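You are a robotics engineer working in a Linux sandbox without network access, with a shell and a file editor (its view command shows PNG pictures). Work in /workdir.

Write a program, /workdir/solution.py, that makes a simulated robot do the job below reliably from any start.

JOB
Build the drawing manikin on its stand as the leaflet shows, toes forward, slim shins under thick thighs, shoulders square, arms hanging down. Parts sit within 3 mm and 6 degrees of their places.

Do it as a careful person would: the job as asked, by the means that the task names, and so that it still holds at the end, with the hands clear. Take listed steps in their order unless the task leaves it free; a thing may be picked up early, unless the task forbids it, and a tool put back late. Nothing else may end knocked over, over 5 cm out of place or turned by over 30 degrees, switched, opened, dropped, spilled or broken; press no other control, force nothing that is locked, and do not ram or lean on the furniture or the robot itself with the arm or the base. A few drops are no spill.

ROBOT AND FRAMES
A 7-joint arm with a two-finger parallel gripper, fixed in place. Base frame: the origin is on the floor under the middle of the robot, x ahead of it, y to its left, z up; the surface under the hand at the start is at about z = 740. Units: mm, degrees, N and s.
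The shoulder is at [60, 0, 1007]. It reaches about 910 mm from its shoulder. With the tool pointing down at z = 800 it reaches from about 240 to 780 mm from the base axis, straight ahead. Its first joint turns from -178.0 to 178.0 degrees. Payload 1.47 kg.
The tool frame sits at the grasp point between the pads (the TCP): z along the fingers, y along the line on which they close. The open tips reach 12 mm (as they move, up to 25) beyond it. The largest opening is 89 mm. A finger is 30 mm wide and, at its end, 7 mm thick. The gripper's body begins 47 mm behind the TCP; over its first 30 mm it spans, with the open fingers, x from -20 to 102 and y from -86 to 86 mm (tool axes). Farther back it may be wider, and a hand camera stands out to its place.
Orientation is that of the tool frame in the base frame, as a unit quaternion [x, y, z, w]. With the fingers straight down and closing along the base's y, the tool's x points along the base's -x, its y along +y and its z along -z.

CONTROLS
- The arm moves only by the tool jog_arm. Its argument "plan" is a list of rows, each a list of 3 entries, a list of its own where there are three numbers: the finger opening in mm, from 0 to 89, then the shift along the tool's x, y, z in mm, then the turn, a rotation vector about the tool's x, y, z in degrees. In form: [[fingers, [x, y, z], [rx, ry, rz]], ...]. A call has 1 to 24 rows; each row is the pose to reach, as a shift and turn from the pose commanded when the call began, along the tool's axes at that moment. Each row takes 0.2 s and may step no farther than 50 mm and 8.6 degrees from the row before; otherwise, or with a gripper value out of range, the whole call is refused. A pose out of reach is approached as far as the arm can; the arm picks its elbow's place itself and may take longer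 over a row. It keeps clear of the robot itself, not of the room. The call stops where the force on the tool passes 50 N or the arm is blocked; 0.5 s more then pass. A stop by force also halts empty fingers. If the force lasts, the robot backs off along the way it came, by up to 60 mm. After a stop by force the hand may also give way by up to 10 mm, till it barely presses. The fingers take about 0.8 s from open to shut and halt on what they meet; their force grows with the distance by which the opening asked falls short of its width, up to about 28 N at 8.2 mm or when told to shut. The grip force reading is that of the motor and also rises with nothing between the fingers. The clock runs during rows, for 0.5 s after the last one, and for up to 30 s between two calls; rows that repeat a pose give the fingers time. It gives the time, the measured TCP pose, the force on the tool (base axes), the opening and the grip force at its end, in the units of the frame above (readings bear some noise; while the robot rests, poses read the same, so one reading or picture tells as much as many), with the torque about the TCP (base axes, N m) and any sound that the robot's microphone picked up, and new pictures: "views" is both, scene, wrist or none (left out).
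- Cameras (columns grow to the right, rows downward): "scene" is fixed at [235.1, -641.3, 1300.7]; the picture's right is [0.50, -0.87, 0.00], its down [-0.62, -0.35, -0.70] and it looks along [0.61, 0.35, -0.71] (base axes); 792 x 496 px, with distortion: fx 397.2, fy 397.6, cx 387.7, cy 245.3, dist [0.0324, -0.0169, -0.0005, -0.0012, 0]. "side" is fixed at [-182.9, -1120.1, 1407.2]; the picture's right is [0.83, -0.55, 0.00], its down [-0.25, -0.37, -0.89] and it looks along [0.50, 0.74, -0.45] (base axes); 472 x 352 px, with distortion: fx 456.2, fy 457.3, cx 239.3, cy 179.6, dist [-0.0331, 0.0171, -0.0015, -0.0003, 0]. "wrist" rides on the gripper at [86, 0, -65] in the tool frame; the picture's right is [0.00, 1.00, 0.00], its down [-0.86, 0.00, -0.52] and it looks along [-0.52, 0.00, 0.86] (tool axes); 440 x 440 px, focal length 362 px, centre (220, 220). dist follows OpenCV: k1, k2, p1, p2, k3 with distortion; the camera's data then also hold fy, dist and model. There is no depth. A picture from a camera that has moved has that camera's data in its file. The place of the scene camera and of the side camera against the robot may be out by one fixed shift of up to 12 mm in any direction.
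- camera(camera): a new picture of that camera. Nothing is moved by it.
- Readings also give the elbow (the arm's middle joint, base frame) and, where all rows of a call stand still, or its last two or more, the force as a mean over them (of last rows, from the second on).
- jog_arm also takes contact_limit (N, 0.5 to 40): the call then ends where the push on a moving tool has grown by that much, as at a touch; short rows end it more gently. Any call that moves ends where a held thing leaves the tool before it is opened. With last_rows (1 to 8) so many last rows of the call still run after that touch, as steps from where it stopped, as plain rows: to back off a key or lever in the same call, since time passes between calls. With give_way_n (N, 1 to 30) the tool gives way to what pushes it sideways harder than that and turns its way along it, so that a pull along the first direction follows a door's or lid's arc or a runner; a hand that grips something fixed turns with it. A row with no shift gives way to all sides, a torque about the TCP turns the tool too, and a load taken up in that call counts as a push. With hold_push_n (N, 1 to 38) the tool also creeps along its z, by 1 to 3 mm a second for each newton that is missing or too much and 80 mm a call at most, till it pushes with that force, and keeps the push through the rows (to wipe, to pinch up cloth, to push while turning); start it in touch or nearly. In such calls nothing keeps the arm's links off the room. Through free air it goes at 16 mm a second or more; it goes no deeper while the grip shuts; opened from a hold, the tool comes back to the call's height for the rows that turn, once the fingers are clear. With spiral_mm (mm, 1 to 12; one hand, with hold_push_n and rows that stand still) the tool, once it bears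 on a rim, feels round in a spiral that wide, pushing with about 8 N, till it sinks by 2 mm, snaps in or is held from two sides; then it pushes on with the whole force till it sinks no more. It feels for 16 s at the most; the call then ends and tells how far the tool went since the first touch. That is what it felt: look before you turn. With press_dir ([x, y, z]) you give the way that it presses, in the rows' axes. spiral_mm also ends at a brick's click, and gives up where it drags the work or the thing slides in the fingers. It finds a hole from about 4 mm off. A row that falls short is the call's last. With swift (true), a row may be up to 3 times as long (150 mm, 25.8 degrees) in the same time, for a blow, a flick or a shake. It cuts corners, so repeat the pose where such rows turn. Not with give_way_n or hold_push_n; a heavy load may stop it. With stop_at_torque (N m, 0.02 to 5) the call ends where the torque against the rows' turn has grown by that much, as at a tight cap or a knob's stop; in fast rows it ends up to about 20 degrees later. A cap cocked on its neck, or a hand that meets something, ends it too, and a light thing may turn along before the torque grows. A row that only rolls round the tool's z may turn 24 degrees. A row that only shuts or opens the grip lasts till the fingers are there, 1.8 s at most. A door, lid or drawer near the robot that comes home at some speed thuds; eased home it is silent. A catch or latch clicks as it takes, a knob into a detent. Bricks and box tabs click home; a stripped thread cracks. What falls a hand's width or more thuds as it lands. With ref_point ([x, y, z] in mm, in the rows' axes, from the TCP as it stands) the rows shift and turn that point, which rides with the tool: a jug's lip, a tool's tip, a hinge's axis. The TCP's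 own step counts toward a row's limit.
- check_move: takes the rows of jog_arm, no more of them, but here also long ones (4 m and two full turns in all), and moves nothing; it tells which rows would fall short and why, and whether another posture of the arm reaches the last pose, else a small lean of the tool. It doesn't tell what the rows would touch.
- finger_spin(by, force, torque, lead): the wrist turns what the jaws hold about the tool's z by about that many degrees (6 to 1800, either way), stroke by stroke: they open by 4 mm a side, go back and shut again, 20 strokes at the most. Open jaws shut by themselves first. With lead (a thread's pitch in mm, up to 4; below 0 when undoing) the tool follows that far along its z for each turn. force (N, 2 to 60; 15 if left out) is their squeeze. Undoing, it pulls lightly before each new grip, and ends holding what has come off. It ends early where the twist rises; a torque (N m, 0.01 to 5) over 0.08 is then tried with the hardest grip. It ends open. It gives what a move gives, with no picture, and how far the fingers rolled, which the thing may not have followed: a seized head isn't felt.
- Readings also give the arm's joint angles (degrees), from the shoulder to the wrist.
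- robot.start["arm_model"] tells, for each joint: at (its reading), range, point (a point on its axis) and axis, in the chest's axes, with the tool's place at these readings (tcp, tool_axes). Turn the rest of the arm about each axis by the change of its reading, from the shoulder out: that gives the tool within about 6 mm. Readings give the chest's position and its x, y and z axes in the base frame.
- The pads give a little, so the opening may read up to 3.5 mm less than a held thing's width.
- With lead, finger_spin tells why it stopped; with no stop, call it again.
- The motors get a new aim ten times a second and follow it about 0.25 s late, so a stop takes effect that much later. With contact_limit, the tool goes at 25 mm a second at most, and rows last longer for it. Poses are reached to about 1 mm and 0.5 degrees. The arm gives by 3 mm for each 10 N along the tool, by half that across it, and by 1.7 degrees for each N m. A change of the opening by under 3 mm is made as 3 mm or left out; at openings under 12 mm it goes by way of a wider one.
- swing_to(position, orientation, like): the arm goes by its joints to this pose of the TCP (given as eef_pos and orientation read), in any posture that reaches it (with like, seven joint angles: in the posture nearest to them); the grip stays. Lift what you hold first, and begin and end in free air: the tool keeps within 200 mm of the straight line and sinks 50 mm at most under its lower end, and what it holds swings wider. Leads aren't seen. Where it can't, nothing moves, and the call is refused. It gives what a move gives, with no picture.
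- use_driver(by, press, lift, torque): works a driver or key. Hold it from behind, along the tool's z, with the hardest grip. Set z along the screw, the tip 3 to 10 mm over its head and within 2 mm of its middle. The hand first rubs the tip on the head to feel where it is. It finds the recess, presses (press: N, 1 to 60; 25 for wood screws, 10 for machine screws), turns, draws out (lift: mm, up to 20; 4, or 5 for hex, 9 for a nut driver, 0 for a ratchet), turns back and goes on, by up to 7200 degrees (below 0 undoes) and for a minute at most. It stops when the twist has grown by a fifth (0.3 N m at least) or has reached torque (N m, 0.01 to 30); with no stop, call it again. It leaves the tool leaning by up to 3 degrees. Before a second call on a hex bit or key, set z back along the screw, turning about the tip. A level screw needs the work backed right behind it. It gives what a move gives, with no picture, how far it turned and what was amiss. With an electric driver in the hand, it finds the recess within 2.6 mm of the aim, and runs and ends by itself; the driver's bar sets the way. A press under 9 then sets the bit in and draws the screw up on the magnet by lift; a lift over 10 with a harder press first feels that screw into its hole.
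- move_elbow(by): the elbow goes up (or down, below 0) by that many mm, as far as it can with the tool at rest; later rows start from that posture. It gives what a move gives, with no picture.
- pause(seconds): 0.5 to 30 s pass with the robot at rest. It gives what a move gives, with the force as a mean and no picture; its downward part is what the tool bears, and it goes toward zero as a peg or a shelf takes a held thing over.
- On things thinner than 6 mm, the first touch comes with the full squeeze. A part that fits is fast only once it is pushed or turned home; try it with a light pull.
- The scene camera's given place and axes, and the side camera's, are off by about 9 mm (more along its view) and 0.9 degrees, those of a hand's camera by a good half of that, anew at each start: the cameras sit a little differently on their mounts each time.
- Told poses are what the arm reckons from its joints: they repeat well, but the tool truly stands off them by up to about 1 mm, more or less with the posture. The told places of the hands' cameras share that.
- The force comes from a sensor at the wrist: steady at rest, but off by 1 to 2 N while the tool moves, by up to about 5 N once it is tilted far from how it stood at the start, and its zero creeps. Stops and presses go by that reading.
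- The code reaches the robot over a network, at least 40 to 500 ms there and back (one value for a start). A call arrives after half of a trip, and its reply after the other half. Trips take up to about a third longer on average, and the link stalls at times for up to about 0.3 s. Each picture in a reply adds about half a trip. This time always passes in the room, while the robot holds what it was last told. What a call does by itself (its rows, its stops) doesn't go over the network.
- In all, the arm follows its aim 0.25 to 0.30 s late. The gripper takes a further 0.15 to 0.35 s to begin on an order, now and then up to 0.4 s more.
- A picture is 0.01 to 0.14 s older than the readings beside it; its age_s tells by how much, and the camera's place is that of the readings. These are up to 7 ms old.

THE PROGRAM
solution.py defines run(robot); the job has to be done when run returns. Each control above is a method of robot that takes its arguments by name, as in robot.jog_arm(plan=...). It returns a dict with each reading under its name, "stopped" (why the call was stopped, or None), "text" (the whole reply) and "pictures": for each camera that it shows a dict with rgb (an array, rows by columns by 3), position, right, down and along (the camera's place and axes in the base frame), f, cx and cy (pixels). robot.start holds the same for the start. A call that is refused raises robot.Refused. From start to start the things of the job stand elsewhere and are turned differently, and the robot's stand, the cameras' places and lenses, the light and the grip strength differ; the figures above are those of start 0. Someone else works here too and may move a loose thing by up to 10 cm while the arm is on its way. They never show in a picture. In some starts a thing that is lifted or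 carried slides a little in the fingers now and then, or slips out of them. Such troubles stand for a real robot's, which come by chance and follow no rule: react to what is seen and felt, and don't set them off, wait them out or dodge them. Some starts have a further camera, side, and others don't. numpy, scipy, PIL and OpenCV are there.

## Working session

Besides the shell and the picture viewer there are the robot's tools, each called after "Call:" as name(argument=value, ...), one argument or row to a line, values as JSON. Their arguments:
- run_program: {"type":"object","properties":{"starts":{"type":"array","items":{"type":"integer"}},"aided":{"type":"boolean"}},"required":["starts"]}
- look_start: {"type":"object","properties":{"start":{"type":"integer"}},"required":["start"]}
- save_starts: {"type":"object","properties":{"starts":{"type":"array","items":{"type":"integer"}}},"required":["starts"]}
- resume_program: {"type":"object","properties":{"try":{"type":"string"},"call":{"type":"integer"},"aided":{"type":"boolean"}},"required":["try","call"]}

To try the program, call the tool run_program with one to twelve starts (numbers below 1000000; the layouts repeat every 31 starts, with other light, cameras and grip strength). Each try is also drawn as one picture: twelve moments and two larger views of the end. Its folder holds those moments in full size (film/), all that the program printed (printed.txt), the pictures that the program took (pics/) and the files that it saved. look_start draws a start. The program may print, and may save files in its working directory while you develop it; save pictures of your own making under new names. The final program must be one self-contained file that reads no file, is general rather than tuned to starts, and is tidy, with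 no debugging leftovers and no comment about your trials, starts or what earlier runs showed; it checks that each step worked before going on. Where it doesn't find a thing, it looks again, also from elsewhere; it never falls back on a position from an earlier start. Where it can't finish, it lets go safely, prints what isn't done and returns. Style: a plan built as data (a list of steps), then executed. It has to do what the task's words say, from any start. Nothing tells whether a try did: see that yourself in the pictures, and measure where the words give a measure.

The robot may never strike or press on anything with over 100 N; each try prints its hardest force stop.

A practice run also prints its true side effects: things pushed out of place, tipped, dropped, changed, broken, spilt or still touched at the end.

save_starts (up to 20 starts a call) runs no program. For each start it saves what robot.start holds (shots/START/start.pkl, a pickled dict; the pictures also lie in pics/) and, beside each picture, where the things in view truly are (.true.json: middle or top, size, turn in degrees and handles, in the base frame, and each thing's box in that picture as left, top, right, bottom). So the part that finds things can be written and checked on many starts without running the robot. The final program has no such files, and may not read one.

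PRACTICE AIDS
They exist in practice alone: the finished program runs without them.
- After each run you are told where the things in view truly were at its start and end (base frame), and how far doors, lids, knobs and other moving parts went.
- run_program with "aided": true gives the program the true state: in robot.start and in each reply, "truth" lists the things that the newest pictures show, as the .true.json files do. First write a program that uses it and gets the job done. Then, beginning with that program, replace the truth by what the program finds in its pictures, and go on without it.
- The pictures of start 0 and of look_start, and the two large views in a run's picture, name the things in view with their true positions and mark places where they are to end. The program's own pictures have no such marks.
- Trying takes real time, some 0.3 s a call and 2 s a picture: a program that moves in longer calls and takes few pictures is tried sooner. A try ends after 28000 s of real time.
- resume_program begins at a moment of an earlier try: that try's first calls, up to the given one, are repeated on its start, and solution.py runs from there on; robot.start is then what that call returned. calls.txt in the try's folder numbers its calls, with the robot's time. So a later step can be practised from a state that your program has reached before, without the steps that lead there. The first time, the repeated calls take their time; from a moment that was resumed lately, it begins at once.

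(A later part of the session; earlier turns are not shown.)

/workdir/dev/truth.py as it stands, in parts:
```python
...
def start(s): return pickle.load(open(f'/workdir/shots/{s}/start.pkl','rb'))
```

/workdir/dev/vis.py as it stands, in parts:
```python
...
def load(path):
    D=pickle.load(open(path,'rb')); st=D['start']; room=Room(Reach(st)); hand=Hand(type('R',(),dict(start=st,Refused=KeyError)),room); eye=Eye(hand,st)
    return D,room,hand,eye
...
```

Call:
run_program(
  starts=[1,105,106,107,108,109,110,111,112,113,114,115],
  aided=true,
)

```text
start 1: the program ran to its end; ended at 1026 s after 629 calls; force stops 0; side effects: none; picture: runs/039_start1/film.png
truly, at the start (base frame, mm): manikin stand middle [648.0, 267.0, 774.0], turned 32.0 degrees; manikin foot middle [443.0, 605.0, 757.0], turned 155.0 degrees; manikin shin middle [459.0, 201.0, 791.0], turned 133.0 degrees; manikin thigh middle [240.0, 401.0, 795.0], turned 72.0 degrees; manikin foot middle [479.0, 267.0, 757.0], turned 51.0 degrees; manikin shin middle [493.0, 150.0, 791.0], turned 106.0 degrees; manikin thigh middle [525.0, 197.0, 795.0], turned 16.0 degrees; manikin hips middle [349.0, 648.0, 783.0], turned 10.0 degrees; manikin waist ball middle [309.0, 316.0, 759.0], turned -11.0 degrees; manikin chest middle [626.0, 30.0, 787.0], turned -42.0 degrees; manikin head middle [647.0, -40.0, 775.0], turned 119.0 degrees; manikin arm middle [274.0, 550.0, 757.0], turned 134.0 degrees; manikin arm middle [814.0, -3.0, 757.0], turned -46.0 degrees
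truly, at the end (base frame, mm): manikin stand middle [649.0, 266.0, 774.0], turned 67.0 degrees; manikin foot middle [646.0, 289.0, 777.0], turned -112.0 degrees; manikin shin middle [642.0, 247.0, 827.0], turned 46.0 degrees; manikin thigh middle [657.0, 284.0, 901.0], turned 97.0 degrees; manikin foot middle [631.0, 252.0, 777.0], turned -113.0 degrees; manikin shin middle [657.0, 284.0, 827.0], turned -52.0 degrees; manikin thigh middle [642.0, 247.0, 901.0], turned 37.0 degrees; manikin hips middle [649.0, 266.0, 967.0], turned 68.0 degrees; manikin waist ball middle [650.0, 265.0, 977.0], turned 135.0 degrees; manikin chest middle [649.0, 266.0, 1025.0], turned -111.0 degrees; manikin head middle [649.0, 266.0, 1075.0], turned 157.0 degrees; manikin arm middle [661.0, 295.0, 975.0], turned 69.0 degrees; manikin arm middle [637.0, 236.0, 975.0], turned -111.0 degrees; manikin work board middle [543.0, 273.0, 750.0], turned -46.0 degrees; manikin leaflet middle [805.0, 456.0, 873.0], turned -49.0 degrees
chest: the chest slipped in the fingers
The manikin is built.

start 105: the program ran to its end; ended at 78 s after 71 calls; force stops 0; side effects: none; picture: runs/039_start105/film.png
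truly, at the start (base frame, mm): manikin stand middle [408.0, 475.0, 774.0], turned -10.0 degrees; manikin foot middle [490.0, 249.0, 757.0], turned -27.0 degrees; manikin shin middle [148.0, 577.0, 791.0], turned 55.0 degrees; manikin thigh middle [344.0, 578.0, 795.0], turned 94.0 degrees; manikin foot middle [265.0, 388.0, 757.0], turned 101.0 degrees; manikin shin middle [483.0, 139.0, 791.0], turned 7.0 degrees; manikin thigh middle [533.0, 373.0, 795.0], turned -120.0 degrees; manikin hips middle [257.0, 624.0, 783.0], turned -108.0 degrees; manikin waist ball middle [87.0, 524.0, 759.0], turned 100.0 degrees; manikin chest middle [349.0, 213.0, 787.0], turned -105.0 degrees; manikin head middle [473.0, 67.0, 775.0], turned -133.0 degrees; manikin arm middle [118.0, 663.0, 757.0], turned 133.0 degrees; manikin arm middle [644.0, 96.0, 757.0], turned -47.0 degrees
truly, at the end (base frame, mm): manikin stand middle [408.0, 475.0, 774.0], turned -10.0 degrees; manikin foot middle [490.0, 249.0, 757.0], turned -27.0 degrees; manikin shin middle [148.0, 577.0, 791.0], turned 55.0 degrees; manikin thigh middle [344.0, 578.0, 795.0], turned 94.0 degrees; manikin foot middle [265.0, 388.0, 757.0], turned 101.0 degrees; manikin shin middle [483.0, 139.0, 791.0], turned 7.0 degrees; manikin thigh middle [533.0, 373.0, 795.0], turned -120.0 degrees; manikin hips middle [257.0, 624.0, 783.0], turned -108.0 degrees; manikin waist ball middle [87.0, 524.0, 759.0], turned 100.0 degrees; manikin chest middle [349.0, 213.0, 787.0], turned -105.0 degrees; manikin head middle [473.0, 67.0, 775.0], turned -133.0 degrees; manikin arm middle [118.0, 663.0, 757.0], turned 133.0 degrees; manikin arm middle [644.0, 96.0, 757.0], turned -47.0 degrees
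  return _methods._mean(a, axis=axis, dtype=dtype,
  ret = um.true_divide(
overview: the board is not to be seen
overview: the board is not to be seen
overview: the board is not to be seen
overview: the hand was stopped on its way
overview: the hand was stopped on its way
Not done: left foot, right foot, left shin, right shin, left thigh, right thigh, hips, waist ball, chest, head, left arm, right arm

start 106: the program ran to its end; ended at 1183 s after 687 calls; force stops 0; side effects: none; picture: runs/039_start106/film.png
truly, at the start (base frame, mm): manikin stand middle [528.0, 444.0, 774.0], turned -45.0 degrees; manikin foot middle [300.0, 612.0, 757.0], turned -152.0 degrees; manikin shin middle [417.0, 356.0, 791.0], turned 6.0 degrees; manikin thigh middle [517.0, 315.0, 795.0], turned 158.0 degrees; manikin foot middle [413.0, 519.0, 757.0], turned -145.0 degrees; manikin shin middle [595.0, 511.0, 791.0], turned 90.0 degrees; manikin thigh middle [575.0, 352.0, 795.0], turned 169.0 degrees; manikin hips middle [233.0, 512.0, 783.0], turned -5.0 degrees; manikin waist ball middle [271.0, 416.0, 759.0], turned 173.0 degrees; manikin chest middle [643.0, 398.0, 787.0], turned -62.0 degrees; manikin head middle [520.0, 179.0, 775.0], turned 166.0 degrees; manikin arm middle [226.0, 689.0, 757.0], turned 135.0 degrees; manikin arm middle [769.0, 138.0, 757.0], turned -45.0 degrees
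truly, at the end (base frame, mm): manikin stand middle [529.0, 445.0, 774.0], turned -90.0 degrees; manikin foot middle [517.0, 425.0, 777.0], turned -91.0 degrees; manikin shin middle [529.0, 425.0, 827.0], turned -66.0 degrees; manikin thigh middle [529.0, 425.0, 901.0], turned -104.0 degrees; manikin foot middle [517.0, 465.0, 777.0], turned -90.0 degrees; manikin shin middle [529.0, 465.0, 827.0], turned 124.0 degrees; manikin thigh middle [529.0, 465.0, 901.0], turned -42.0 degrees; manikin hips middle [529.0, 445.0, 967.0], turned 91.0 degrees; manikin waist ball middle [529.0, 445.0, 977.0], turned -134.0 degrees; manikin chest middle [529.0, 445.0, 1025.0], turned -92.0 degrees; manikin head middle [529.0, 445.0, 1075.0], turned 129.0 degrees; manikin arm middle [530.0, 476.0, 975.0], turned 88.0 degrees; manikin arm middle [528.0, 412.0, 975.0], turned -91.0 degrees; manikin work board middle [496.0, 412.0, 750.0], turned -45.0 degrees; manikin leaflet middle [758.0, 611.0, 873.0], turned -53.0 degrees
left arm: the left arm does not go home
The manikin is built.

start 107: the program ran to its end; ended at 831 s after 531 calls; force stops 0; side effects: none; picture: runs/039_start107/film.png
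truly, at the start (base frame, mm): manikin stand middle [312.0, 233.0, 774.0], turned -28.0 degrees; manikin foot middle [534.0, 245.0, 757.0], turned -83.0 degrees; manikin shin middle [362.0, 508.0, 791.0], turned 113.0 degrees; manikin thigh middle [211.0, 391.0, 795.0], turned 165.0 degrees; manikin foot middle [662.0, 108.0, 757.0], turned -74.0 degrees; manikin shin middle [613.0, 238.0, 791.0], turned -100.0 degrees; manikin thigh middle [497.0, 402.0, 795.0], turned -158.0 degrees; manikin hips middle [82.0, 406.0, 783.0], turned 74.0 degrees; manikin waist ball middle [290.0, 572.0, 759.0], turned 156.0 degrees; manikin chest middle [465.0, 17.0, 787.0], turned 23.0 degrees; manikin head middle [573.0, 53.0, 775.0], turned 59.0 degrees; manikin arm middle [155.0, 551.0, 757.0], turned 134.0 degrees; manikin arm middle [688.0, -10.0, 757.0], turned -46.0 degrees; manikin work board middle [420.0, 270.0, 750.0], turned -46.0 degrees; manikin leaflet middle [602.0, 516.0, 873.0], turned -49.0 degrees
truly, at the end (base frame, mm): manikin stand middle [311.0, 234.0, 774.0], turned 32.0 degrees; manikin foot middle [335.0, 234.0, 777.0], turned 32.0 degrees; manikin shin middle [294.0, 223.0, 827.0], turned -61.0 degrees; manikin thigh middle [294.0, 223.0, 901.0], turned -146.0 degrees; manikin foot middle [301.0, 213.0, 777.0], turned 32.0 degrees; manikin shin middle [328.0, 244.0, 827.0], turned 60.0 degrees; manikin thigh middle [328.0, 244.0, 901.0], turned 116.0 degrees; manikin hips middle [311.0, 234.0, 967.0], turned 32.0 degrees; manikin waist ball middle [312.0, 234.0, 977.0], turned -6.0 degrees; manikin chest middle [311.0, 233.0, 1025.0], turned 33.0 degrees; manikin head middle [311.0, 233.0, 1075.0], turned 88.0 degrees; manikin arm middle [285.0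, 217.0, 975.0], turned -148.0 degrees; manikin arm middle [339.0, 251.0, 975.0], turned 32.0 degrees; manikin work board middle [420.0, 270.0, 750.0], turned -46.0 degrees
The manikin is built.

start 108: the program ran to its end; ended at 1164 s after 579 calls; force stops 0; side effects: none; picture: runs/039_start108/film.png
truly, at the start (base frame, mm): manikin stand middle [463.0, 426.0, 774.0], turned -44.0 degrees; manikin foot middle [331.0, 427.0, 757.0], turned -109.0 degrees; manikin shin middle [268.0, 728.0, 791.0], turned -76.0 degrees; manikin thigh middle [417.0, 549.0, 795.0], turned -148.0 degrees; manikin foot middle [356.0, 346.0, 757.0], turned 40.0 degrees; manikin shin middle [440.0, 288.0, 791.0], turned 4.0 degrees; manikin thigh middle [659.0, 344.0, 795.0], turned -156.0 degrees; manikin hips middle [174.0, 430.0, 783.0], turned 60.0 degrees; manikin waist ball middle [339.0, 563.0, 759.0], turned -174.0 degrees; manikin chest middle [457.0, 158.0, 787.0], turned -60.0 degrees; manikin head middle [509.0, 332.0, 775.0], turned -57.0 degrees; manikin arm middle [156.0, 665.0, 757.0], turned 136.0 degrees; manikin arm middle [709.0, 125.0, 757.0], turned -44.0 degrees
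truly, at the end (base frame, mm): manikin stand middle [464.0, 427.0, 774.0], turned -94.0 degrees; manikin foot middle [450.0, 408.0, 777.0], turned -94.0 degrees; manikin shin middle [465.0, 447.0, 827.0], turned 137.0 degrees; manikin thigh middle [462.0, 407.0, 901.0], turned 124.0 degrees; manikin foot middle [453.0, 447.0, 777.0], turned -93.0 degrees; manikin shin middle [462.0, 407.0, 827.0], turned 47.0 degrees; manikin thigh middle [465.0, 447.0, 901.0], turned 53.0 degrees; manikin hips middle [464.0, 426.0, 967.0], turned 86.0 degrees; manikin waist ball middle [463.0, 426.0, 977.0], turned -32.0 degrees; manikin chest middle [463.0, 426.0, 1025.0], turned -93.0 degrees; manikin head middle [463.0, 426.0, 1075.0], turned -32.0 degrees; manikin arm middle [465.0, 458.0, 975.0], turned 86.0 degrees; manikin arm middle [462.0, 394.0, 975.0], turned -93.0 degrees; manikin work board middle [431.0, 394.0, 750.0], turned -44.0 degrees; manikin leaflet middle [674.0, 581.0, 873.0], turned -42.0 degrees
waist ball: the hand was stopped on its way
The manikin is built.

start 109: the program ran to its end; ended at 1200 s after 651 calls; force stops 0; side effects: none; picture: runs/039_start109/film.png
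truly, at the start (base frame, mm): manikin stand middle [393.0, 361.0, 774.0], turned 125.0 degrees; manikin foot middle [219.0, 385.0, 757.0], turned -51.0 degrees; manikin shin middle [172.0, 445.0, 791.0], turned -12.0 degrees; manikin thigh middle [486.0, 497.0, 795.0], turned 148.0 degrees; manikin foot middle [339.0, 264.0, 757.0], turned -7.0 degrees; manikin shin middle [817.0, 164.0, 791.0], turned 90.0 degrees; manikin thigh middle [542.0, 353.0, 795.0], turned 154.0 degrees; manikin hips middle [344.0, 557.0, 783.0], turned -15.0 degrees; manikin waist ball middle [116.0, 499.0, 759.0], turned 95.0 degrees; manikin chest middle [698.0, 148.0, 787.0], turned -4.0 degrees; manikin head middle [594.0, 31.0, 775.0], turned 148.0 degrees; manikin arm middle [197.0, 604.0, 757.0], turned 135.0 degrees; manikin arm middle [741.0, 54.0, 757.0], turned -45.0 degrees; manikin work board middle [468.0, 328.0, 750.0], turned -45.0 degrees
truly, at the end (base frame, mm): manikin stand middle [393.0, 359.0, 774.0], turned 66.0 degrees; manikin foot middle [390.0, 382.0, 777.0], turned -114.0 degrees; manikin shin middle [385.0, 341.0, 827.0], turned 105.0 degrees; manikin thigh middle [401.0, 378.0, 901.0], turned 16.0 degrees; manikin foot middle [374.0, 346.0, 777.0], turned -114.0 degrees; manikin shin middle [401.0, 378.0, 827.0], turned -65.0 degrees; manikin thigh middle [385.0, 341.0, 901.0], turned -163.0 degrees; manikin hips middle [393.0, 359.0, 967.0], turned -114.0 degrees; manikin waist ball middle [393.0, 359.0, 977.0], turned 99.0 degrees; manikin chest middle [393.0, 359.0, 1025.0], turned 66.0 degrees; manikin head middle [394.0, 359.0, 1075.0], turned -177.0 degrees; manikin arm middle [407.0, 388.0, 975.0], turned 66.0 degrees; manikin arm middle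 [381.0, 329.0, 975.0], turned -114.0 degrees; manikin work board middle [468.0, 328.0, 750.0], turned -45.0 degrees
  return _methods._mean(a, axis=axis, dtype=dtype,
  ret = um.true_divide(
left arm: the hand was stopped on its way
The manikin is built.

start 110: the program ran to its end; ended at 1002 s after 571 calls; force stops 0; side effects: none; picture: runs/039_start110/film.png
truly, at the start (base frame, mm): manikin stand middle [457.0, 311.0, 774.0], turned 49.0 degrees; manikin foot middle [284.0, 297.0, 757.0], turned -145.0 degrees; manikin shin middle [297.0, 224.0, 791.0], turned 139.0 degrees; manikin thigh middle [341.0, 273.0, 795.0], turned 131.0 degrees; manikin foot middle [477.0, 40.0, 757.0], turned -152.0 degrees; manikin shin middle [539.0, 370.0, 791.0], turned 8.0 degrees; manikin thigh middle [332.0, 475.0, 795.0], turned 38.0 degrees; manikin hips middle [59.0, 426.0, 783.0], turned -106.0 degrees; manikin waist ball middle [259.0, 385.0, 759.0], turned -151.0 degrees; manikin chest middle [655.0, 189.0, 787.0], turned -132.0 degrees; manikin head middle [556.0, 130.0, 775.0], turned -74.0 degrees; manikin arm middle [76.0, 622.0, 757.0], turned 135.0 degrees; manikin arm middle [618.0, 71.0, 757.0], turned -45.0 degrees; manikin work board middle [346.0, 345.0, 750.0], turned -45.0 degrees
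truly, at the end (base frame, mm): manikin stand middle [457.0, 311.0, 774.0], turned 59.0 degrees; manikin foot middle [457.0, 335.0, 777.0], turned -121.0 degrees; manikin shin middle [447.0, 294.0, 827.0], turned -62.0 degrees; manikin thigh middle [467.0, 328.0, 901.0], turned 4.0 degrees; manikin foot middle [436.0, 301.0, 777.0], turned -121.0 degrees; manikin shin middle [467.0, 329.0, 827.0], turned -108.0 degrees; manikin thigh middle [446.0, 294.0, 901.0], turned 111.0 degrees; manikin hips middle [457.0, 311.0, 967.0], turned -121.0 degrees; manikin waist ball middle [456.0, 311.0, 977.0], turned 121.0 degrees; manikin chest middle [456.0, 311.0, 1025.0], turned 58.0 degrees; manikin head middle [456.0, 311.0, 1075.0], turned 44.0 degrees; manikin arm middle [474.0, 338.0, 975.0], turned 59.0 degrees; manikin arm middle [440.0, 284.0, 975.0], turned -121.0 degrees
chest: the chest slipped in the fingers
The manikin is built.

start 111: the program ran to its end; ended at 825 s after 492 calls; force stops 0; side effects: none; picture: runs/039_start111/film.png
truly, at the start (base frame, mm): manikin stand middle [309.0, 257.0, 774.0], turned -128.0 degrees; manikin foot middle [267.0, 437.0, 757.0], turned 32.0 degrees; manikin shin middle [325.0, 575.0, 791.0], turned 18.0 degrees; manikin thigh middle [374.0, 341.0, 795.0], turned -69.0 degrees; manikin foot middle [561.0, 325.0, 757.0], turned 47.0 degrees; manikin shin middle [569.0, 113.0, 791.0], turned 22.0 degrees; manikin thigh middle [674.0, 31.0, 795.0], turned 79.0 degrees; manikin hips middle [274.0, 600.0, 783.0], turned -136.0 degrees; manikin waist ball middle [117.0, 406.0, 759.0], turned 149.0 degrees; manikin chest middle [538.0, 213.0, 787.0], turned -155.0 degrees; manikin head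 middle [335.0, 132.0, 775.0], turned -140.0 degrees; manikin arm middle [157.0, 521.0, 757.0], turned 137.0 degrees; manikin arm middle [719.0, -11.0, 757.0], turned -43.0 degrees; manikin work board middle [437.0, 254.0, 750.0], turned -43.0 degrees
truly, at the end (base frame, mm): manikin stand middle [309.0, 257.0, 774.0], turned -128.0 degrees; manikin foot middle [311.0, 280.0, 777.0], turned -127.0 degrees; manikin shin middle [321.0, 272.0, 827.0], turned -100.0 degrees; manikin thigh middle [321.0, 272.0, 901.0], turned -69.0 degrees; manikin foot middle [287.0, 248.0, 777.0], turned -127.0 degrees; manikin shin middle [296.0, 241.0, 827.0], turned -94.0 degrees; manikin thigh middle [296.0, 241.0, 901.0], turned 100.0 degrees; manikin hips middle [308.0, 256.0, 967.0], turned -128.0 degrees; manikin waist ball middle [308.0, 257.0, 977.0], turned -28.0 degrees; manikin chest middle [308.0, 256.0, 1025.0], turned -128.0 degrees; manikin head middle [308.0, 257.0, 1075.0], turned -128.0 degrees; manikin arm middle [288.0, 231.0, 975.0], turned -128.0 degrees; manikin arm middle [328.0, 281.0, 975.0], turned 52.0 degrees; manikin work board middle [437.0, 254.0, 750.0], turned -43.0 degrees; manikin leaflet middle [639.0, 508.0, 873.0], turned -46.0 degrees
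The manikin is built.

start 112: the program ran to its end; ended at 1102 s after 626 calls; force stops 0; side effects: none; picture: runs/039_start112/film.png
truly, at the start (base frame, mm): manikin stand middle [426.0, 229.0, 774.0], turned 60.0 degrees; manikin foot middle [142.0, 467.0, 757.0], turned -115.0 degrees; manikin shin middle [631.0, 310.0, 791.0], turned -82.0 degrees; manikin thigh middle [473.0, 333.0, 795.0], turned -121.0 degrees; manikin foot middle [674.0, -32.0, 757.0], turned 123.0 degrees; manikin shin middle [568.0, 92.0, 791.0], turned 11.0 degrees; manikin thigh middle [550.0, 270.0, 795.0], turned -95.0 degrees; manikin hips middle [232.0, 330.0, 783.0], turned -160.0 degrees; manikin waist ball middle [377.0, 535.0, 759.0], turned -111.0 degrees; manikin chest middle [706.0, 228.0, 787.0], turned 162.0 degrees; manikin head middle [672.0, 63.0, 775.0], turned 157.0 degrees; manikin arm middle [227.0, 535.0, 757.0], turned 135.0 degrees; manikin arm middle [775.0, -10.0, 757.0], turned -45.0 degrees; manikin work board middle [500.0, 261.0, 750.0], turned -45.0 degrees
truly, at the end (base frame, mm): manikin stand middle [410.0, 247.0, 774.0], turned 51.0 degrees; manikin foot middle [416.0, 273.0, 800.0], turned -144.0 degrees; manikin shin middle [631.0, 310.0, 791.0], turned -82.0 degrees; manikin thigh middle [473.0, 333.0, 795.0], turned -121.0 degrees; manikin foot middle [388.0, 239.0, 777.0], turned -128.0 degrees; manikin shin middle [568.0, 92.0, 791.0], turned 11.0 degrees; manikin thigh middle [550.0, 270.0, 795.0], turned -95.0 degrees; manikin hips middle [232.0, 330.0, 783.0], turned -160.0 degrees; manikin waist ball middle [377.0, 535.0, 759.0], turned -111.0 degrees; manikin chest middle [706.0, 228.0, 787.0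], turned 162.0 degrees; manikin head middle [672.0, 63.0, 775.0], turned 157.0 degrees; manikin arm middle [229.0, 534.0, 755.0], turned 135.0 degrees; manikin arm middle [773.0, -8.0, 755.0], turned -45.0 degrees; manikin work board middle [500.0, 261.0, 750.0], turned -45.0 degrees; manikin leaflet middle [673.0, 530.0, 873.0], turned -54.0 degrees
right foot: the foot slipped in the fingers
right foot: no foot is to be seen
right foot: no foot is to be seen
right foot: no foot is to be seen
right foot: no foot is to be seen
Not done: right foot, left shin, right shin, left thigh, right thigh, hips, waist ball, chest, head, left arm, right arm

start 113: the program ran to its end; ended at 1152 s after 605 calls; force stops 0; side effects: none; picture: runs/039_start113/film.png
truly, at the start (base frame, mm): manikin stand middle [351.0, 386.0, 774.0], turned 147.0 degrees; manikin foot middle [614.0, 400.0, 757.0], turned -140.0 degrees; manikin shin middle [531.0, 360.0, 791.0], turned 69.0 degrees; manikin thigh middle [372.0, 553.0, 795.0], turned 150.0 degrees; manikin foot middle [456.0, 325.0, 757.0], turned 71.0 degrees; manikin shin middle [777.0, 327.0, 791.0], turned 168.0 degrees; manikin thigh middle [551.0, 203.0, 795.0], turned 75.0 degrees; manikin hips middle [258.0, 470.0, 783.0], turned -25.0 degrees; manikin waist ball middle [443.0, 541.0, 759.0], turned 171.0 degrees; manikin chest middle [622.0, 265.0, 787.0], turned -103.0 degrees; manikin head middle [656.0, 443.0, 775.0], turned -67.0 degrees; manikin arm middle [194.0, 724.0, 757.0], turned 134.0 degrees; manikin arm middle [729.0, 166.0, 757.0], turned -46.0 degrees
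truly, at the end (base frame, mm): manikin stand middle [352.0, 387.0, 774.0], turned -143.0 degrees; manikin foot middle [343.0, 365.0, 777.0], turned 36.0 degrees; manikin shin middle [368.0, 399.0, 827.0], turned -81.0 degrees; manikin thigh middle [336.0, 375.0, 901.0], turned 98.0 degrees; manikin foot middle [375.0, 389.0, 777.0], turned 37.0 degrees; manikin shin middle [336.0, 375.0, 827.0], turned 128.0 degrees; manikin thigh middle [368.0, 399.0, 901.0], turned 41.0 degrees; manikin hips middle [352.0, 387.0, 967.0], turned -143.0 degrees; manikin waist ball middle [352.0, 388.0, 977.0], turned -106.0 degrees; manikin chest middle [352.0, 387.0, 1025.0], turned 37.0 degrees; manikin head middle [352.0, 387.0, 1075.0], turned -4.0 degrees; manikin arm middle [327.0, 368.0, 975.0], turned -143.0 degrees; manikin arm middle [378.0, 407.0, 975.0], turned 38.0 degrees; manikin work board middle [460.0, 444.0, 750.0], turned -46.0 degrees
The manikin is built.

start 114: the program ran to its end; ended at 981 s after 612 calls; force stops 0; side effects: none; picture: runs/039_start114/film.png
truly, at the start (base frame, mm): manikin stand middle [519.0, 417.0, 774.0], turned -79.0 degrees; manikin foot middle [378.0, 222.0, 755.0], turned 157.0 degrees; manikin shin middle [444.0, 259.0, 791.0], turned 165.0 degrees; manikin thigh middle [598.0, 301.0, 795.0], turned -142.0 degrees; manikin foot middle [745.0, 287.0, 757.0], turned 9.0 degrees; manikin shin middle [674.0, 195.0, 791.0], turned 79.0 degrees; manikin thigh middle [518.0, 103.0, 795.0], turned -135.0 degrees; manikin hips middle [359.0, 578.0, 783.0], turned 141.0 degrees; manikin waist ball middle [470.0, 561.0, 759.0], turned 159.0 degrees; manikin chest middle [813.0, 193.0, 787.0], turned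 88.0 degrees; manikin head middle [595.0, 97.0, 775.0], turned 152.0 degrees; manikin arm middle [214.0, 625.0, 757.0], turned 135.0 degrees; manikin arm middle [761.0, 79.0, 757.0], turned -45.0 degrees; manikin work board middle [486.0, 351.0, 750.0], turned -45.0 degrees; manikin leaflet middle [627.0, 609.0, 873.0], turned -43.0 degrees
truly, at the end (base frame, mm): manikin stand middle [519.0, 419.0, 774.0], turned -93.0 degrees; manikin foot middle [506.0, 399.0, 777.0], turned -93.0 degrees; manikin shin middle [518.0, 399.0, 827.0], turned -155.0 degrees; manikin thigh middle [518.0, 399.0, 901.0], turned -32.0 degrees; manikin foot middle [509.0, 440.0, 777.0], turned -93.0 degrees; manikin shin middle [520.0, 439.0, 827.0], turned -99.0 degrees; manikin thigh middle [521.0, 439.0, 901.0], turned -53.0 degrees; manikin hips middle [520.0, 419.0, 967.0], turned 87.0 degrees; manikin waist ball middle [520.0, 419.0, 977.0], turned -123.0 degrees; manikin chest middle [520.0, 419.0, 1025.0], turned 89.0 degrees; manikin head middle [520.0, 419.0, 1075.0], turned 175.0 degrees; manikin arm middle [521.0, 450.0, 975.0], turned 88.0 degrees; manikin arm middle [519.0, 387.0, 975.0], turned -92.0 degrees; manikin work board middle [486.0, 351.0, 750.0], turned -45.0 degrees; manikin leaflet middle [627.0, 609.0, 873.0], turned -43.0 degrees
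right foot: the hand was stopped on its way
The manikin is built.

start 115: the program ran to its end; ended at 1348 s after 668 calls; force stops 0; side effects: none; picture: runs/039_start115/film.png
truly, at the start (base frame, mm): manikin stand middle [306.0, 221.0, 774.0], turned -88.0 degrees; manikin foot middle [208.0, 500.0, 757.0], turned -12.0 degrees; manikin shin middle [482.0, 388.0, 791.0], turned -116.0 degrees; manikin thigh middle [404.0, 305.0, 795.0], turned -58.0 degrees; manikin foot middle [715.0, 14.0, 757.0], turned 139.0 degrees; manikin shin middle [477.0, 228.0, 791.0], turned 13.0 degrees; manikin thigh middle [512.0, -29.0, 795.0], turned 70.0 degrees; manikin hips middle [354.0, 413.0, 783.0], turned -161.0 degrees; manikin waist ball middle [272.0, 620.0, 759.0], turned 71.0 degrees; manikin chest middle [579.0, 112.0, 787.0], turned -139.0 degrees; manikin head middle [597.0, -49.0, 775.0], turned 72.0 degrees; manikin arm middle [119.0, 583.0, 757.0], turned 135.0 degrees; manikin arm middle [663.0, 34.0, 757.0], turned -45.0 degrees; manikin work board middle [390.0, 308.0, 750.0], turned -45.0 degrees; manikin leaflet middle [649.0, 500.0, 873.0], turned -34.0 degrees
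truly, at the end (base frame, mm): manikin stand middle [306.0, 222.0, 774.0], turned -138.0 degrees; manikin foot middle [283.0, 217.0, 777.0], turned -138.0 degrees; manikin shin middle [321.0, 235.0, 827.0], turned -106.0 degrees; manikin thigh middle [320.0, 235.0, 901.0], turned -65.0 degrees; manikin foot middle [313.0, 244.0, 777.0], turned -138.0 degrees; manikin shin middle [291.0, 208.0, 827.0], turned 89.0 degrees; manikin thigh middle [291.0, 209.0, 901.0], turned 147.0 degrees; manikin hips middle [306.0, 222.0, 967.0], turned -138.0 degrees; manikin waist ball middle [306.0, 222.0, 977.0], turned -64.0 degrees; manikin chest middle [306.0, 222.0, 1025.0], turned 42.0 degrees; manikin head middle [306.0, 221.0, 1075.0], turned -4.0 degrees; manikin arm middle [282.0, 200.0, 975.0], turned -138.0 degrees; manikin arm middle [331.0, 242.0, 975.0], turned 43.0 degrees; manikin work board middle [390.0, 308.0, 750.0], turned -45.0 degrees
right shin: the shin slipped in the fingers
right arm: the arm sits badly in the fingers
The manikin is built.
```

```bash
cd /workdir/runs; ls 039_start105/pics | head -20; cat 039_start105/notes.txt; cat 039_start105/stops.txt | cut -c1-220; python - <<'E'
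import pickle,cv2,numpy as np
st=pickle.load(open('039_start105/start.pkl','rb'))
ims=[cv2.resize(st['pictures'][k]['rgb'][...,::-1],(int(440*st['pictures'][k]['rgb'].shape[1]/st['pictures'][k]['rgb'].shape[0]),440)) for k in st['pictures']]
print(list(st['pictures']), st['eef_pos'], st['joint angles'])
cv2.imwrite('/tmp/a.png',cv2.hconcat(ims))
E
```

```text
000_scene.json
000_scene.png
000_side.json
000_side.png
000_wrist.json
000_wrist.png
003_scene.json
003_scene.png
004_wrist.json
004_wrist.png
006_scene.json
006_scene.png
007_wrist.json
007_wrist.png
009_scene.json
009_scene.png
010_wrist.json
010_wrist.png
013_scene.json
013_scene.png
   0   0 STEP free hand
   2   0 STEP overview
  23   0 TROUBLE the board is not to be seen
  23   0 STEP free hand
  24   0 STEP overview
  45   0 TROUBLE the board is not to be seen
  45   0 STEP free hand
  47   0 STEP overview
  56   0 refused [  30.3  -37.6  -54.4  111.3  -30.2   93.1 -149.5] [ -69.7  -37.6  -54.4  111.3  -30.2   93.1 -149.5]
  59   0 refused [ -19.1  -38.   -54.5  111.3  -30.6   93.3 -149.2] [ -69.7  -37.6  -54.4  111.3  -30.2   93.1 -149.5]
  62   0 refused [ -43.7  -38.6  -54.7  111.3  -30.9   93.6 -148.7] [ -69.7  -37.6  -54.4  111.3  -30.2   93.1 -149.5]
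  70   0 refused [ -24.4  -84.3  -40.6  105.   -65.5  135.2 -117.2] [ -24.4  -84.3  -40.6  105.   -65.5  135.2 -117.2]
  70   0 refused [ -24.4  -84.3  -40.6  105.   -65.5  135.2 -117.2] [ -24.4  -84.3  -40.6  105.   -65.5  135.2 -117.2]
  71   0 refused [ -24.4  -84.3  -40.6  105.   -65.5  135.2 -117.2] [ -24.4  -84.3  -40.6  105.   -65.5  135.2 -117.2]
  73   0 refused [ -24.6  -84.4  -40.6  104.9  -65.4  135.1 -117.1] [ -24.4  -84.3  -40.6  105.   -65.5  135.2 -117.2]
  75   0 refused [ -24.6  -84.4  -40.6  104.9  -65.4  135.1 -117.1] [ -24.4  -84.3  -40.6  105.   -65.5  135.2 -117.2]
  75   0 refused [ -24.6  -84.4  -40.6  104.9  -65.4  135.1 -117.1] [ -24.5   -84.35  -40.6   104.95  -65.45  135.15 -117.15]
  77   0 refused [ -24.6  -84.4  -40.6  104.9  -65.4  135.1 -117.1] [ -24.4  -84.3  -40.6  105.   -65.5  135.2 -117.2]
  80   0 TROUBLE the board is not to be seen
  80   0 STEP free hand
  81   0 STEP overview
  91   0 refused [  11.9  -71.8  -49.4  106.9  -56.1  120.4 -125.3] [ -88.1  -71.8  -49.4  106.9  -56.1  120.4 -125.3]
  92   0 refused [  11.9  -71.8  -49.4  106.9  -56.1  120.4 -125.3] [ -38.1  -71.8  -49.4  106.9  -56.1  120.4 -125.3]
  94   0 refused [ -14.2  -70.6  -49.9  107.3  -55.3  119.2 -125.8] [ -38.1  -71.8  -49.4  106.9  -56.1  120.4 -125.3]
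  98   0 refused [ -25.3  -83.9  -41.   105.2  -65.1  134.5 -117.2] [ -88.1  -71.8  -49.4  106.9  -56.1  120.4 -125.3]
  99   0 refused [ -25.3  -83.9  -41.   105.2  -65.1  134.5 -117.2] [ -56.7   -77.85  -45.2   106.05  -60.6   127.45 -121.25]
 101   0 TROUBLE the hand was stopped on its way
 101   0 STEP free hand
 102   0 STEP overview
 115   0 refused [  -8.1  -73.3  -47.7  107.6  -56.9  122.6 -123.6] [-108.1  -73.3  -47.7  107.6  -56.9  122.6 -123.6]
 115   0 refused [  -8.1  -73.3  -47.7  107.6  -56.9  122.6 -123.6] [ -58.1  -73.3  -47.7  107.6  -56.9  122.6 -123.6]
 116   0 refused [  -8.1  -73.3  -47.7  107.6  -56.9  122.6 -123.6] [ -33.1  -73.3  -47.7  107.6  -56.9  122.6 -123.6]
 118   0 refused [ -24.6  -81.4  -42.3  106.5  -62.7  131.9 -118.3] [ -58.1  -73.3  -47.7  107.6  -56.9  122.6 -123.6]
 122   0 refused [ -23.   -97.7  -21.1  103.   -77.1  159.  -105.3] [-108.1  -73.3  -47.7  107.6  -56.9  122.6 -123.6]
 123   0 refused [ -23.   -97.7  -21.1  103.   -77.1  159.  -105.3] [ -65.55  -85.5   -34.4   105.3   -67.    140.8  -114.45]
 124   0 TROUBLE the hand was stopped on its way
['scene', 'wrist', 'side'] [451.9, 18.6, 1091.6] [81.9, -39.6, -54.9, 111.5, -31.6, 93.3, -147.9]cat: 039_start105/stops.txt: No such file or directory
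```

```bash
cd /workdir/runs; sed -n '/STEP right foot/,$p' 039_start112/notes.txt | cut -c1-170 | grep -v "patch" | head -50; cut -c1-160 039_start112/stops.txt; for s in 108 109 114 106; do echo == $s; grep -B5 -m1 TROUBLE 039_start$s/notes.txt | cut -c1-170; done
```

```text
 483  24 STEP right foot
 490  25 take foot 38.56 7.50 [ -0.     9.    28.89 127.28 127.28  -0.  ] [0.21 0.09 0.  ] 1.00 74.00
 498  25 width 19.60 [-0.26  0.69  0.11]
 510  26 load foot [-0.68  0.02  0.15 -0.09 -0.57 -0.17] 0.97 0.63 50.00
 517  27 load foot [-2.49  0.08  0.09 -0.07 -0.31  0.21] 1.00 0.63 48.00
 521  28 load foot [-2.51  0.02  0.09 -0.09 -0.31 -0.35] 1.00 0.63 52.00
 522  28 sight 3 ((stand [ 0.  0.  0. -0. -0.  0.] 0.99 1033.00))
 522  28 pins [ 0.  0. 30.] 0.00
 533  28 peck [0. 0.] [ 0.63 -0.18 -1.71]
 542  28 TROUBLE the foot slipped in the fingers
 542  28 STEP free hand
 546  28 STEP overview
 625  42 filled left foot 0.94
 625  42 filled right foot 0.61
 625  42 filled left shin 0.22
 625  42 filled right shin 0.49
 815  62 stock [-0.66 -4.33 -1.98 -0.4  -0.19 -0.08] [498.83 262.58 749.  ] [ 410.35  247.25  749.     -0.     -0.   -128.94] (foot) (stand left foot)
 815  62 STEP stand
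 815  62 STEP upright
 815  62 STEP right foot
 815  62 TROUBLE no foot is to be seen
 815  62 STEP free hand
 822  62 STEP overview
 893  76 filled left foot 0.94
 893  76 filled right foot 0.60
 894  76 filled left shin 0.22
 894  76 filled right shin 0.50
1077  96 stock [-0.66 -4.33 -1.98 -0.4  -0.19 -0.08] [498.83 262.58 749.  ] [ 410.33  247.5   749.     -0.     -0.   -128.12] (foot) (stand left foot)
1077  96 STEP stand
1077  96 STEP upright
1077  96 STEP right foot
1077  96 TROUBLE no foot is to be seen
1077  96 STEP free hand
1086  96 STEP overview
1169 110 filled left foot 0.95
1169 110 filled right foot 0.61
1169 110 filled left shin 0.23
1170 110 filled right shin 0.50
1377 130 stock [-0.66 -4.33 -1.98 -0.4  -0.19 -0.08] [498.83 262.58 749.  ] [ 410.31  247.3   749.     -0.     -0.   -128.04] (foot) (stand left foot)
1377 130 STEP stand
1377 130 STEP upright
1377 130 STEP right foot
1377 130 TROUBLE no foot is to be seen
1377 130 STEP free hand
1384 130 STEP overview
1465 144 filled left foot 0.94
1466 144 filled right foot 0.61
1466 144 filled left shin 0.23
1466 144 filled right shin 0.49
1688 164 stock [-0.66 -4.33 -1.98 -0.4  -0.19 -0.08] [498.83 262.58 749.  ] [ 410.46  247.39  749.     -0.     -0.   -127.88] (foot) (stand left foot)
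 324  15 [426. 229. 797.] 46.0 [-0.2 -0.3 -0.7] stopped in row 5: the force on the tool changed by as much as was asked; the commanded pose now lies on the row'
 412  23 [415. 210. 826.] 19.6 [-0.3  0.  -0.1] stopped in row 9: the force on the tool changed by as much as was asked; the commanded pose now lies on the row'
 421  23 [415. 211. 826.] 19.6 [ 0.1 -0.3 -0.3] stopped in row 7: the force on the tool changed by as much as was asked; the commanded pose now lies on the row'
 428  23 [414. 213. 828.] 19.6 [ 0.2 -0.6  0.1] stopped in row 4: the force on the tool changed by as much as was asked; the commanded pose now lies on the row'
 436  23 [415. 211. 826.] 19.6 [-0.1 -0.3  0. ] stopped in row 7: the force on the tool changed by as much as was asked; the commanded pose now lies on the row'
 444  23 [414. 211. 826.] 19.6 [ 0.4 -0.3  0.2] stopped in row 7: the force on the tool changed by as much as was asked; the commanded pose now lies on the row'
 452  23 [415. 211. 826.] 19.6 [-0.2 -0.4 -0.1] stopped in row 6: the force on the tool changed by as much as was asked; the commanded pose now lies on the row'
 474  23 [414. 209. 798.] 19.6 [ 0.  -0.5  0.6] stopped in row 22: the force on the tool changed by as much as was asked; the commanded pose now lies on the row
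 533  28 [448. 231. 826.] 19.6 [-0.5 -0.2  0.2] stopped in row 10: the force on the tool changed by as much as was asked; the commanded pose now lies on the row
 542  28 [448. 231. 822.] 0.0 [ 0.1 -0.2 -0.5] stopped in row 11: the held thing left the tool; the commanded pose is now the measured one
== 108
1276  63 seated [ 0.07 -0.44  2.73  0.01  0.06  0.22]
1285  64 regrip [ 0.63 -0.52 -0.52 -0.    0.   -4.08] 0.94
1291  64 width 30.40 [-0.24 -0.42 -0.29]
1302  64 seat 9 [ 1.05 -1.2  -0.62 -0.28 -0.16 -0.43]
1302  64 seated [ 1.05 -1.2  -0.62 -0.28 -0.16 -0.43]
1313  64 TROUBLE the hand was stopped on its way
== 109
1650  80 width 17.60 [-0.06  0.29  0.33]
1667  81 load arm [ 0.37 -0.16  0.12 -1.06  0.27  0.03] 0.99 0.67 166.00
1693  82 parked [-0.04 -1.    0.03] 0.98
1713  83 take arm 168.89 36.25 [  0.   -22.45  66.98 -58.11 -58.11 -75.73] [-0.01 -0.95 -0.05] 1.00 173.00
1723  83 width 14.70 [0. 0. 0.]
1728  83 TROUBLE the hand was stopped on its way
== 114
 661  33 seated [ 1.13 -1.75 25.18 -0.01  0.36  0.46]
 667  34 regrip [-0.88 -0.74 -0.06 -0.   -0.   14.73] 0.91
 673  34 width 20.80 [ 0.59  0.09 -0.52]
 678  34 seat 9 [-0.99 -0.08 -0.1  -0.22 -0.02  0.28]
 678  34 seated [-0.99 -0.08 -0.1  -0.22 -0.02  0.28]
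 683  34 TROUBLE the hand was stopped on its way
== 106
1719  83 ease 1.60 False [-6.75 -0.03  0.95]
1731  83 ease -1.20 True [-6.65  0.7   0.54]
1737  83 ease 1 False [-7.55 -0.1   0.44]
1743  83 ease 0 False [-7.19  0.19  0.21]
1757  84 gap 4.20
1757  84 TROUBLE the left arm does not go home
```

```bash
cd /workdir; ls; ls dev dev/src dev/tmp; wc -l dev/src/*
```

```text
dev
pics
runs
shots
solution.py
start0
dev:
base0.py
bench.py
build.py
crop.py
devtail.py
exp0.py
feat0.py
fit0.pkl
fit0.py
kin0.py
lay.py
lib0.py
mont.py
refit.py
rep.py
resume.py
run1.py
rv.py
shape0.py
shapes.json
shapes_out.json
sheet.py
src
src_029
src_032
src_036
tail2.py
tmp
truth.py
up.py
vis.py

dev/src:
1_shapes.py
2_motion.py
3_eye.py
4_grasps.py
5_scout.py
6_builder.py

dev/tmp:
b1.py
cont.py
e1.py
f1.py
f2.py
f3.py
f4.py
f5.py
f6.py
f7.py
f8.py
fin.py
flip.py
g1.py
g2.py
g3.py
g4.py
init.py
init1.pkl
init13.pkl
init21.pkl
init3.pkl
init30.pkl
init4.pkl
init8.pkl
init9.pkl
lay.py
lay2.py
rock.py
slips.py
survey.py
t1.py
t10.py
t11.py
t12.py
t13.py
t2.py
t3.py
t4.py
t5.py
t6.py
t7.py
t8.py
t9.py
   314 dev/src/1_shapes.py
   326 dev/src/2_motion.py
   422 dev/src/3_eye.py
   274 dev/src/4_grasps.py
   272 dev/src/5_scout.py
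   440 dev/src/6_builder.py
  2048 total
```

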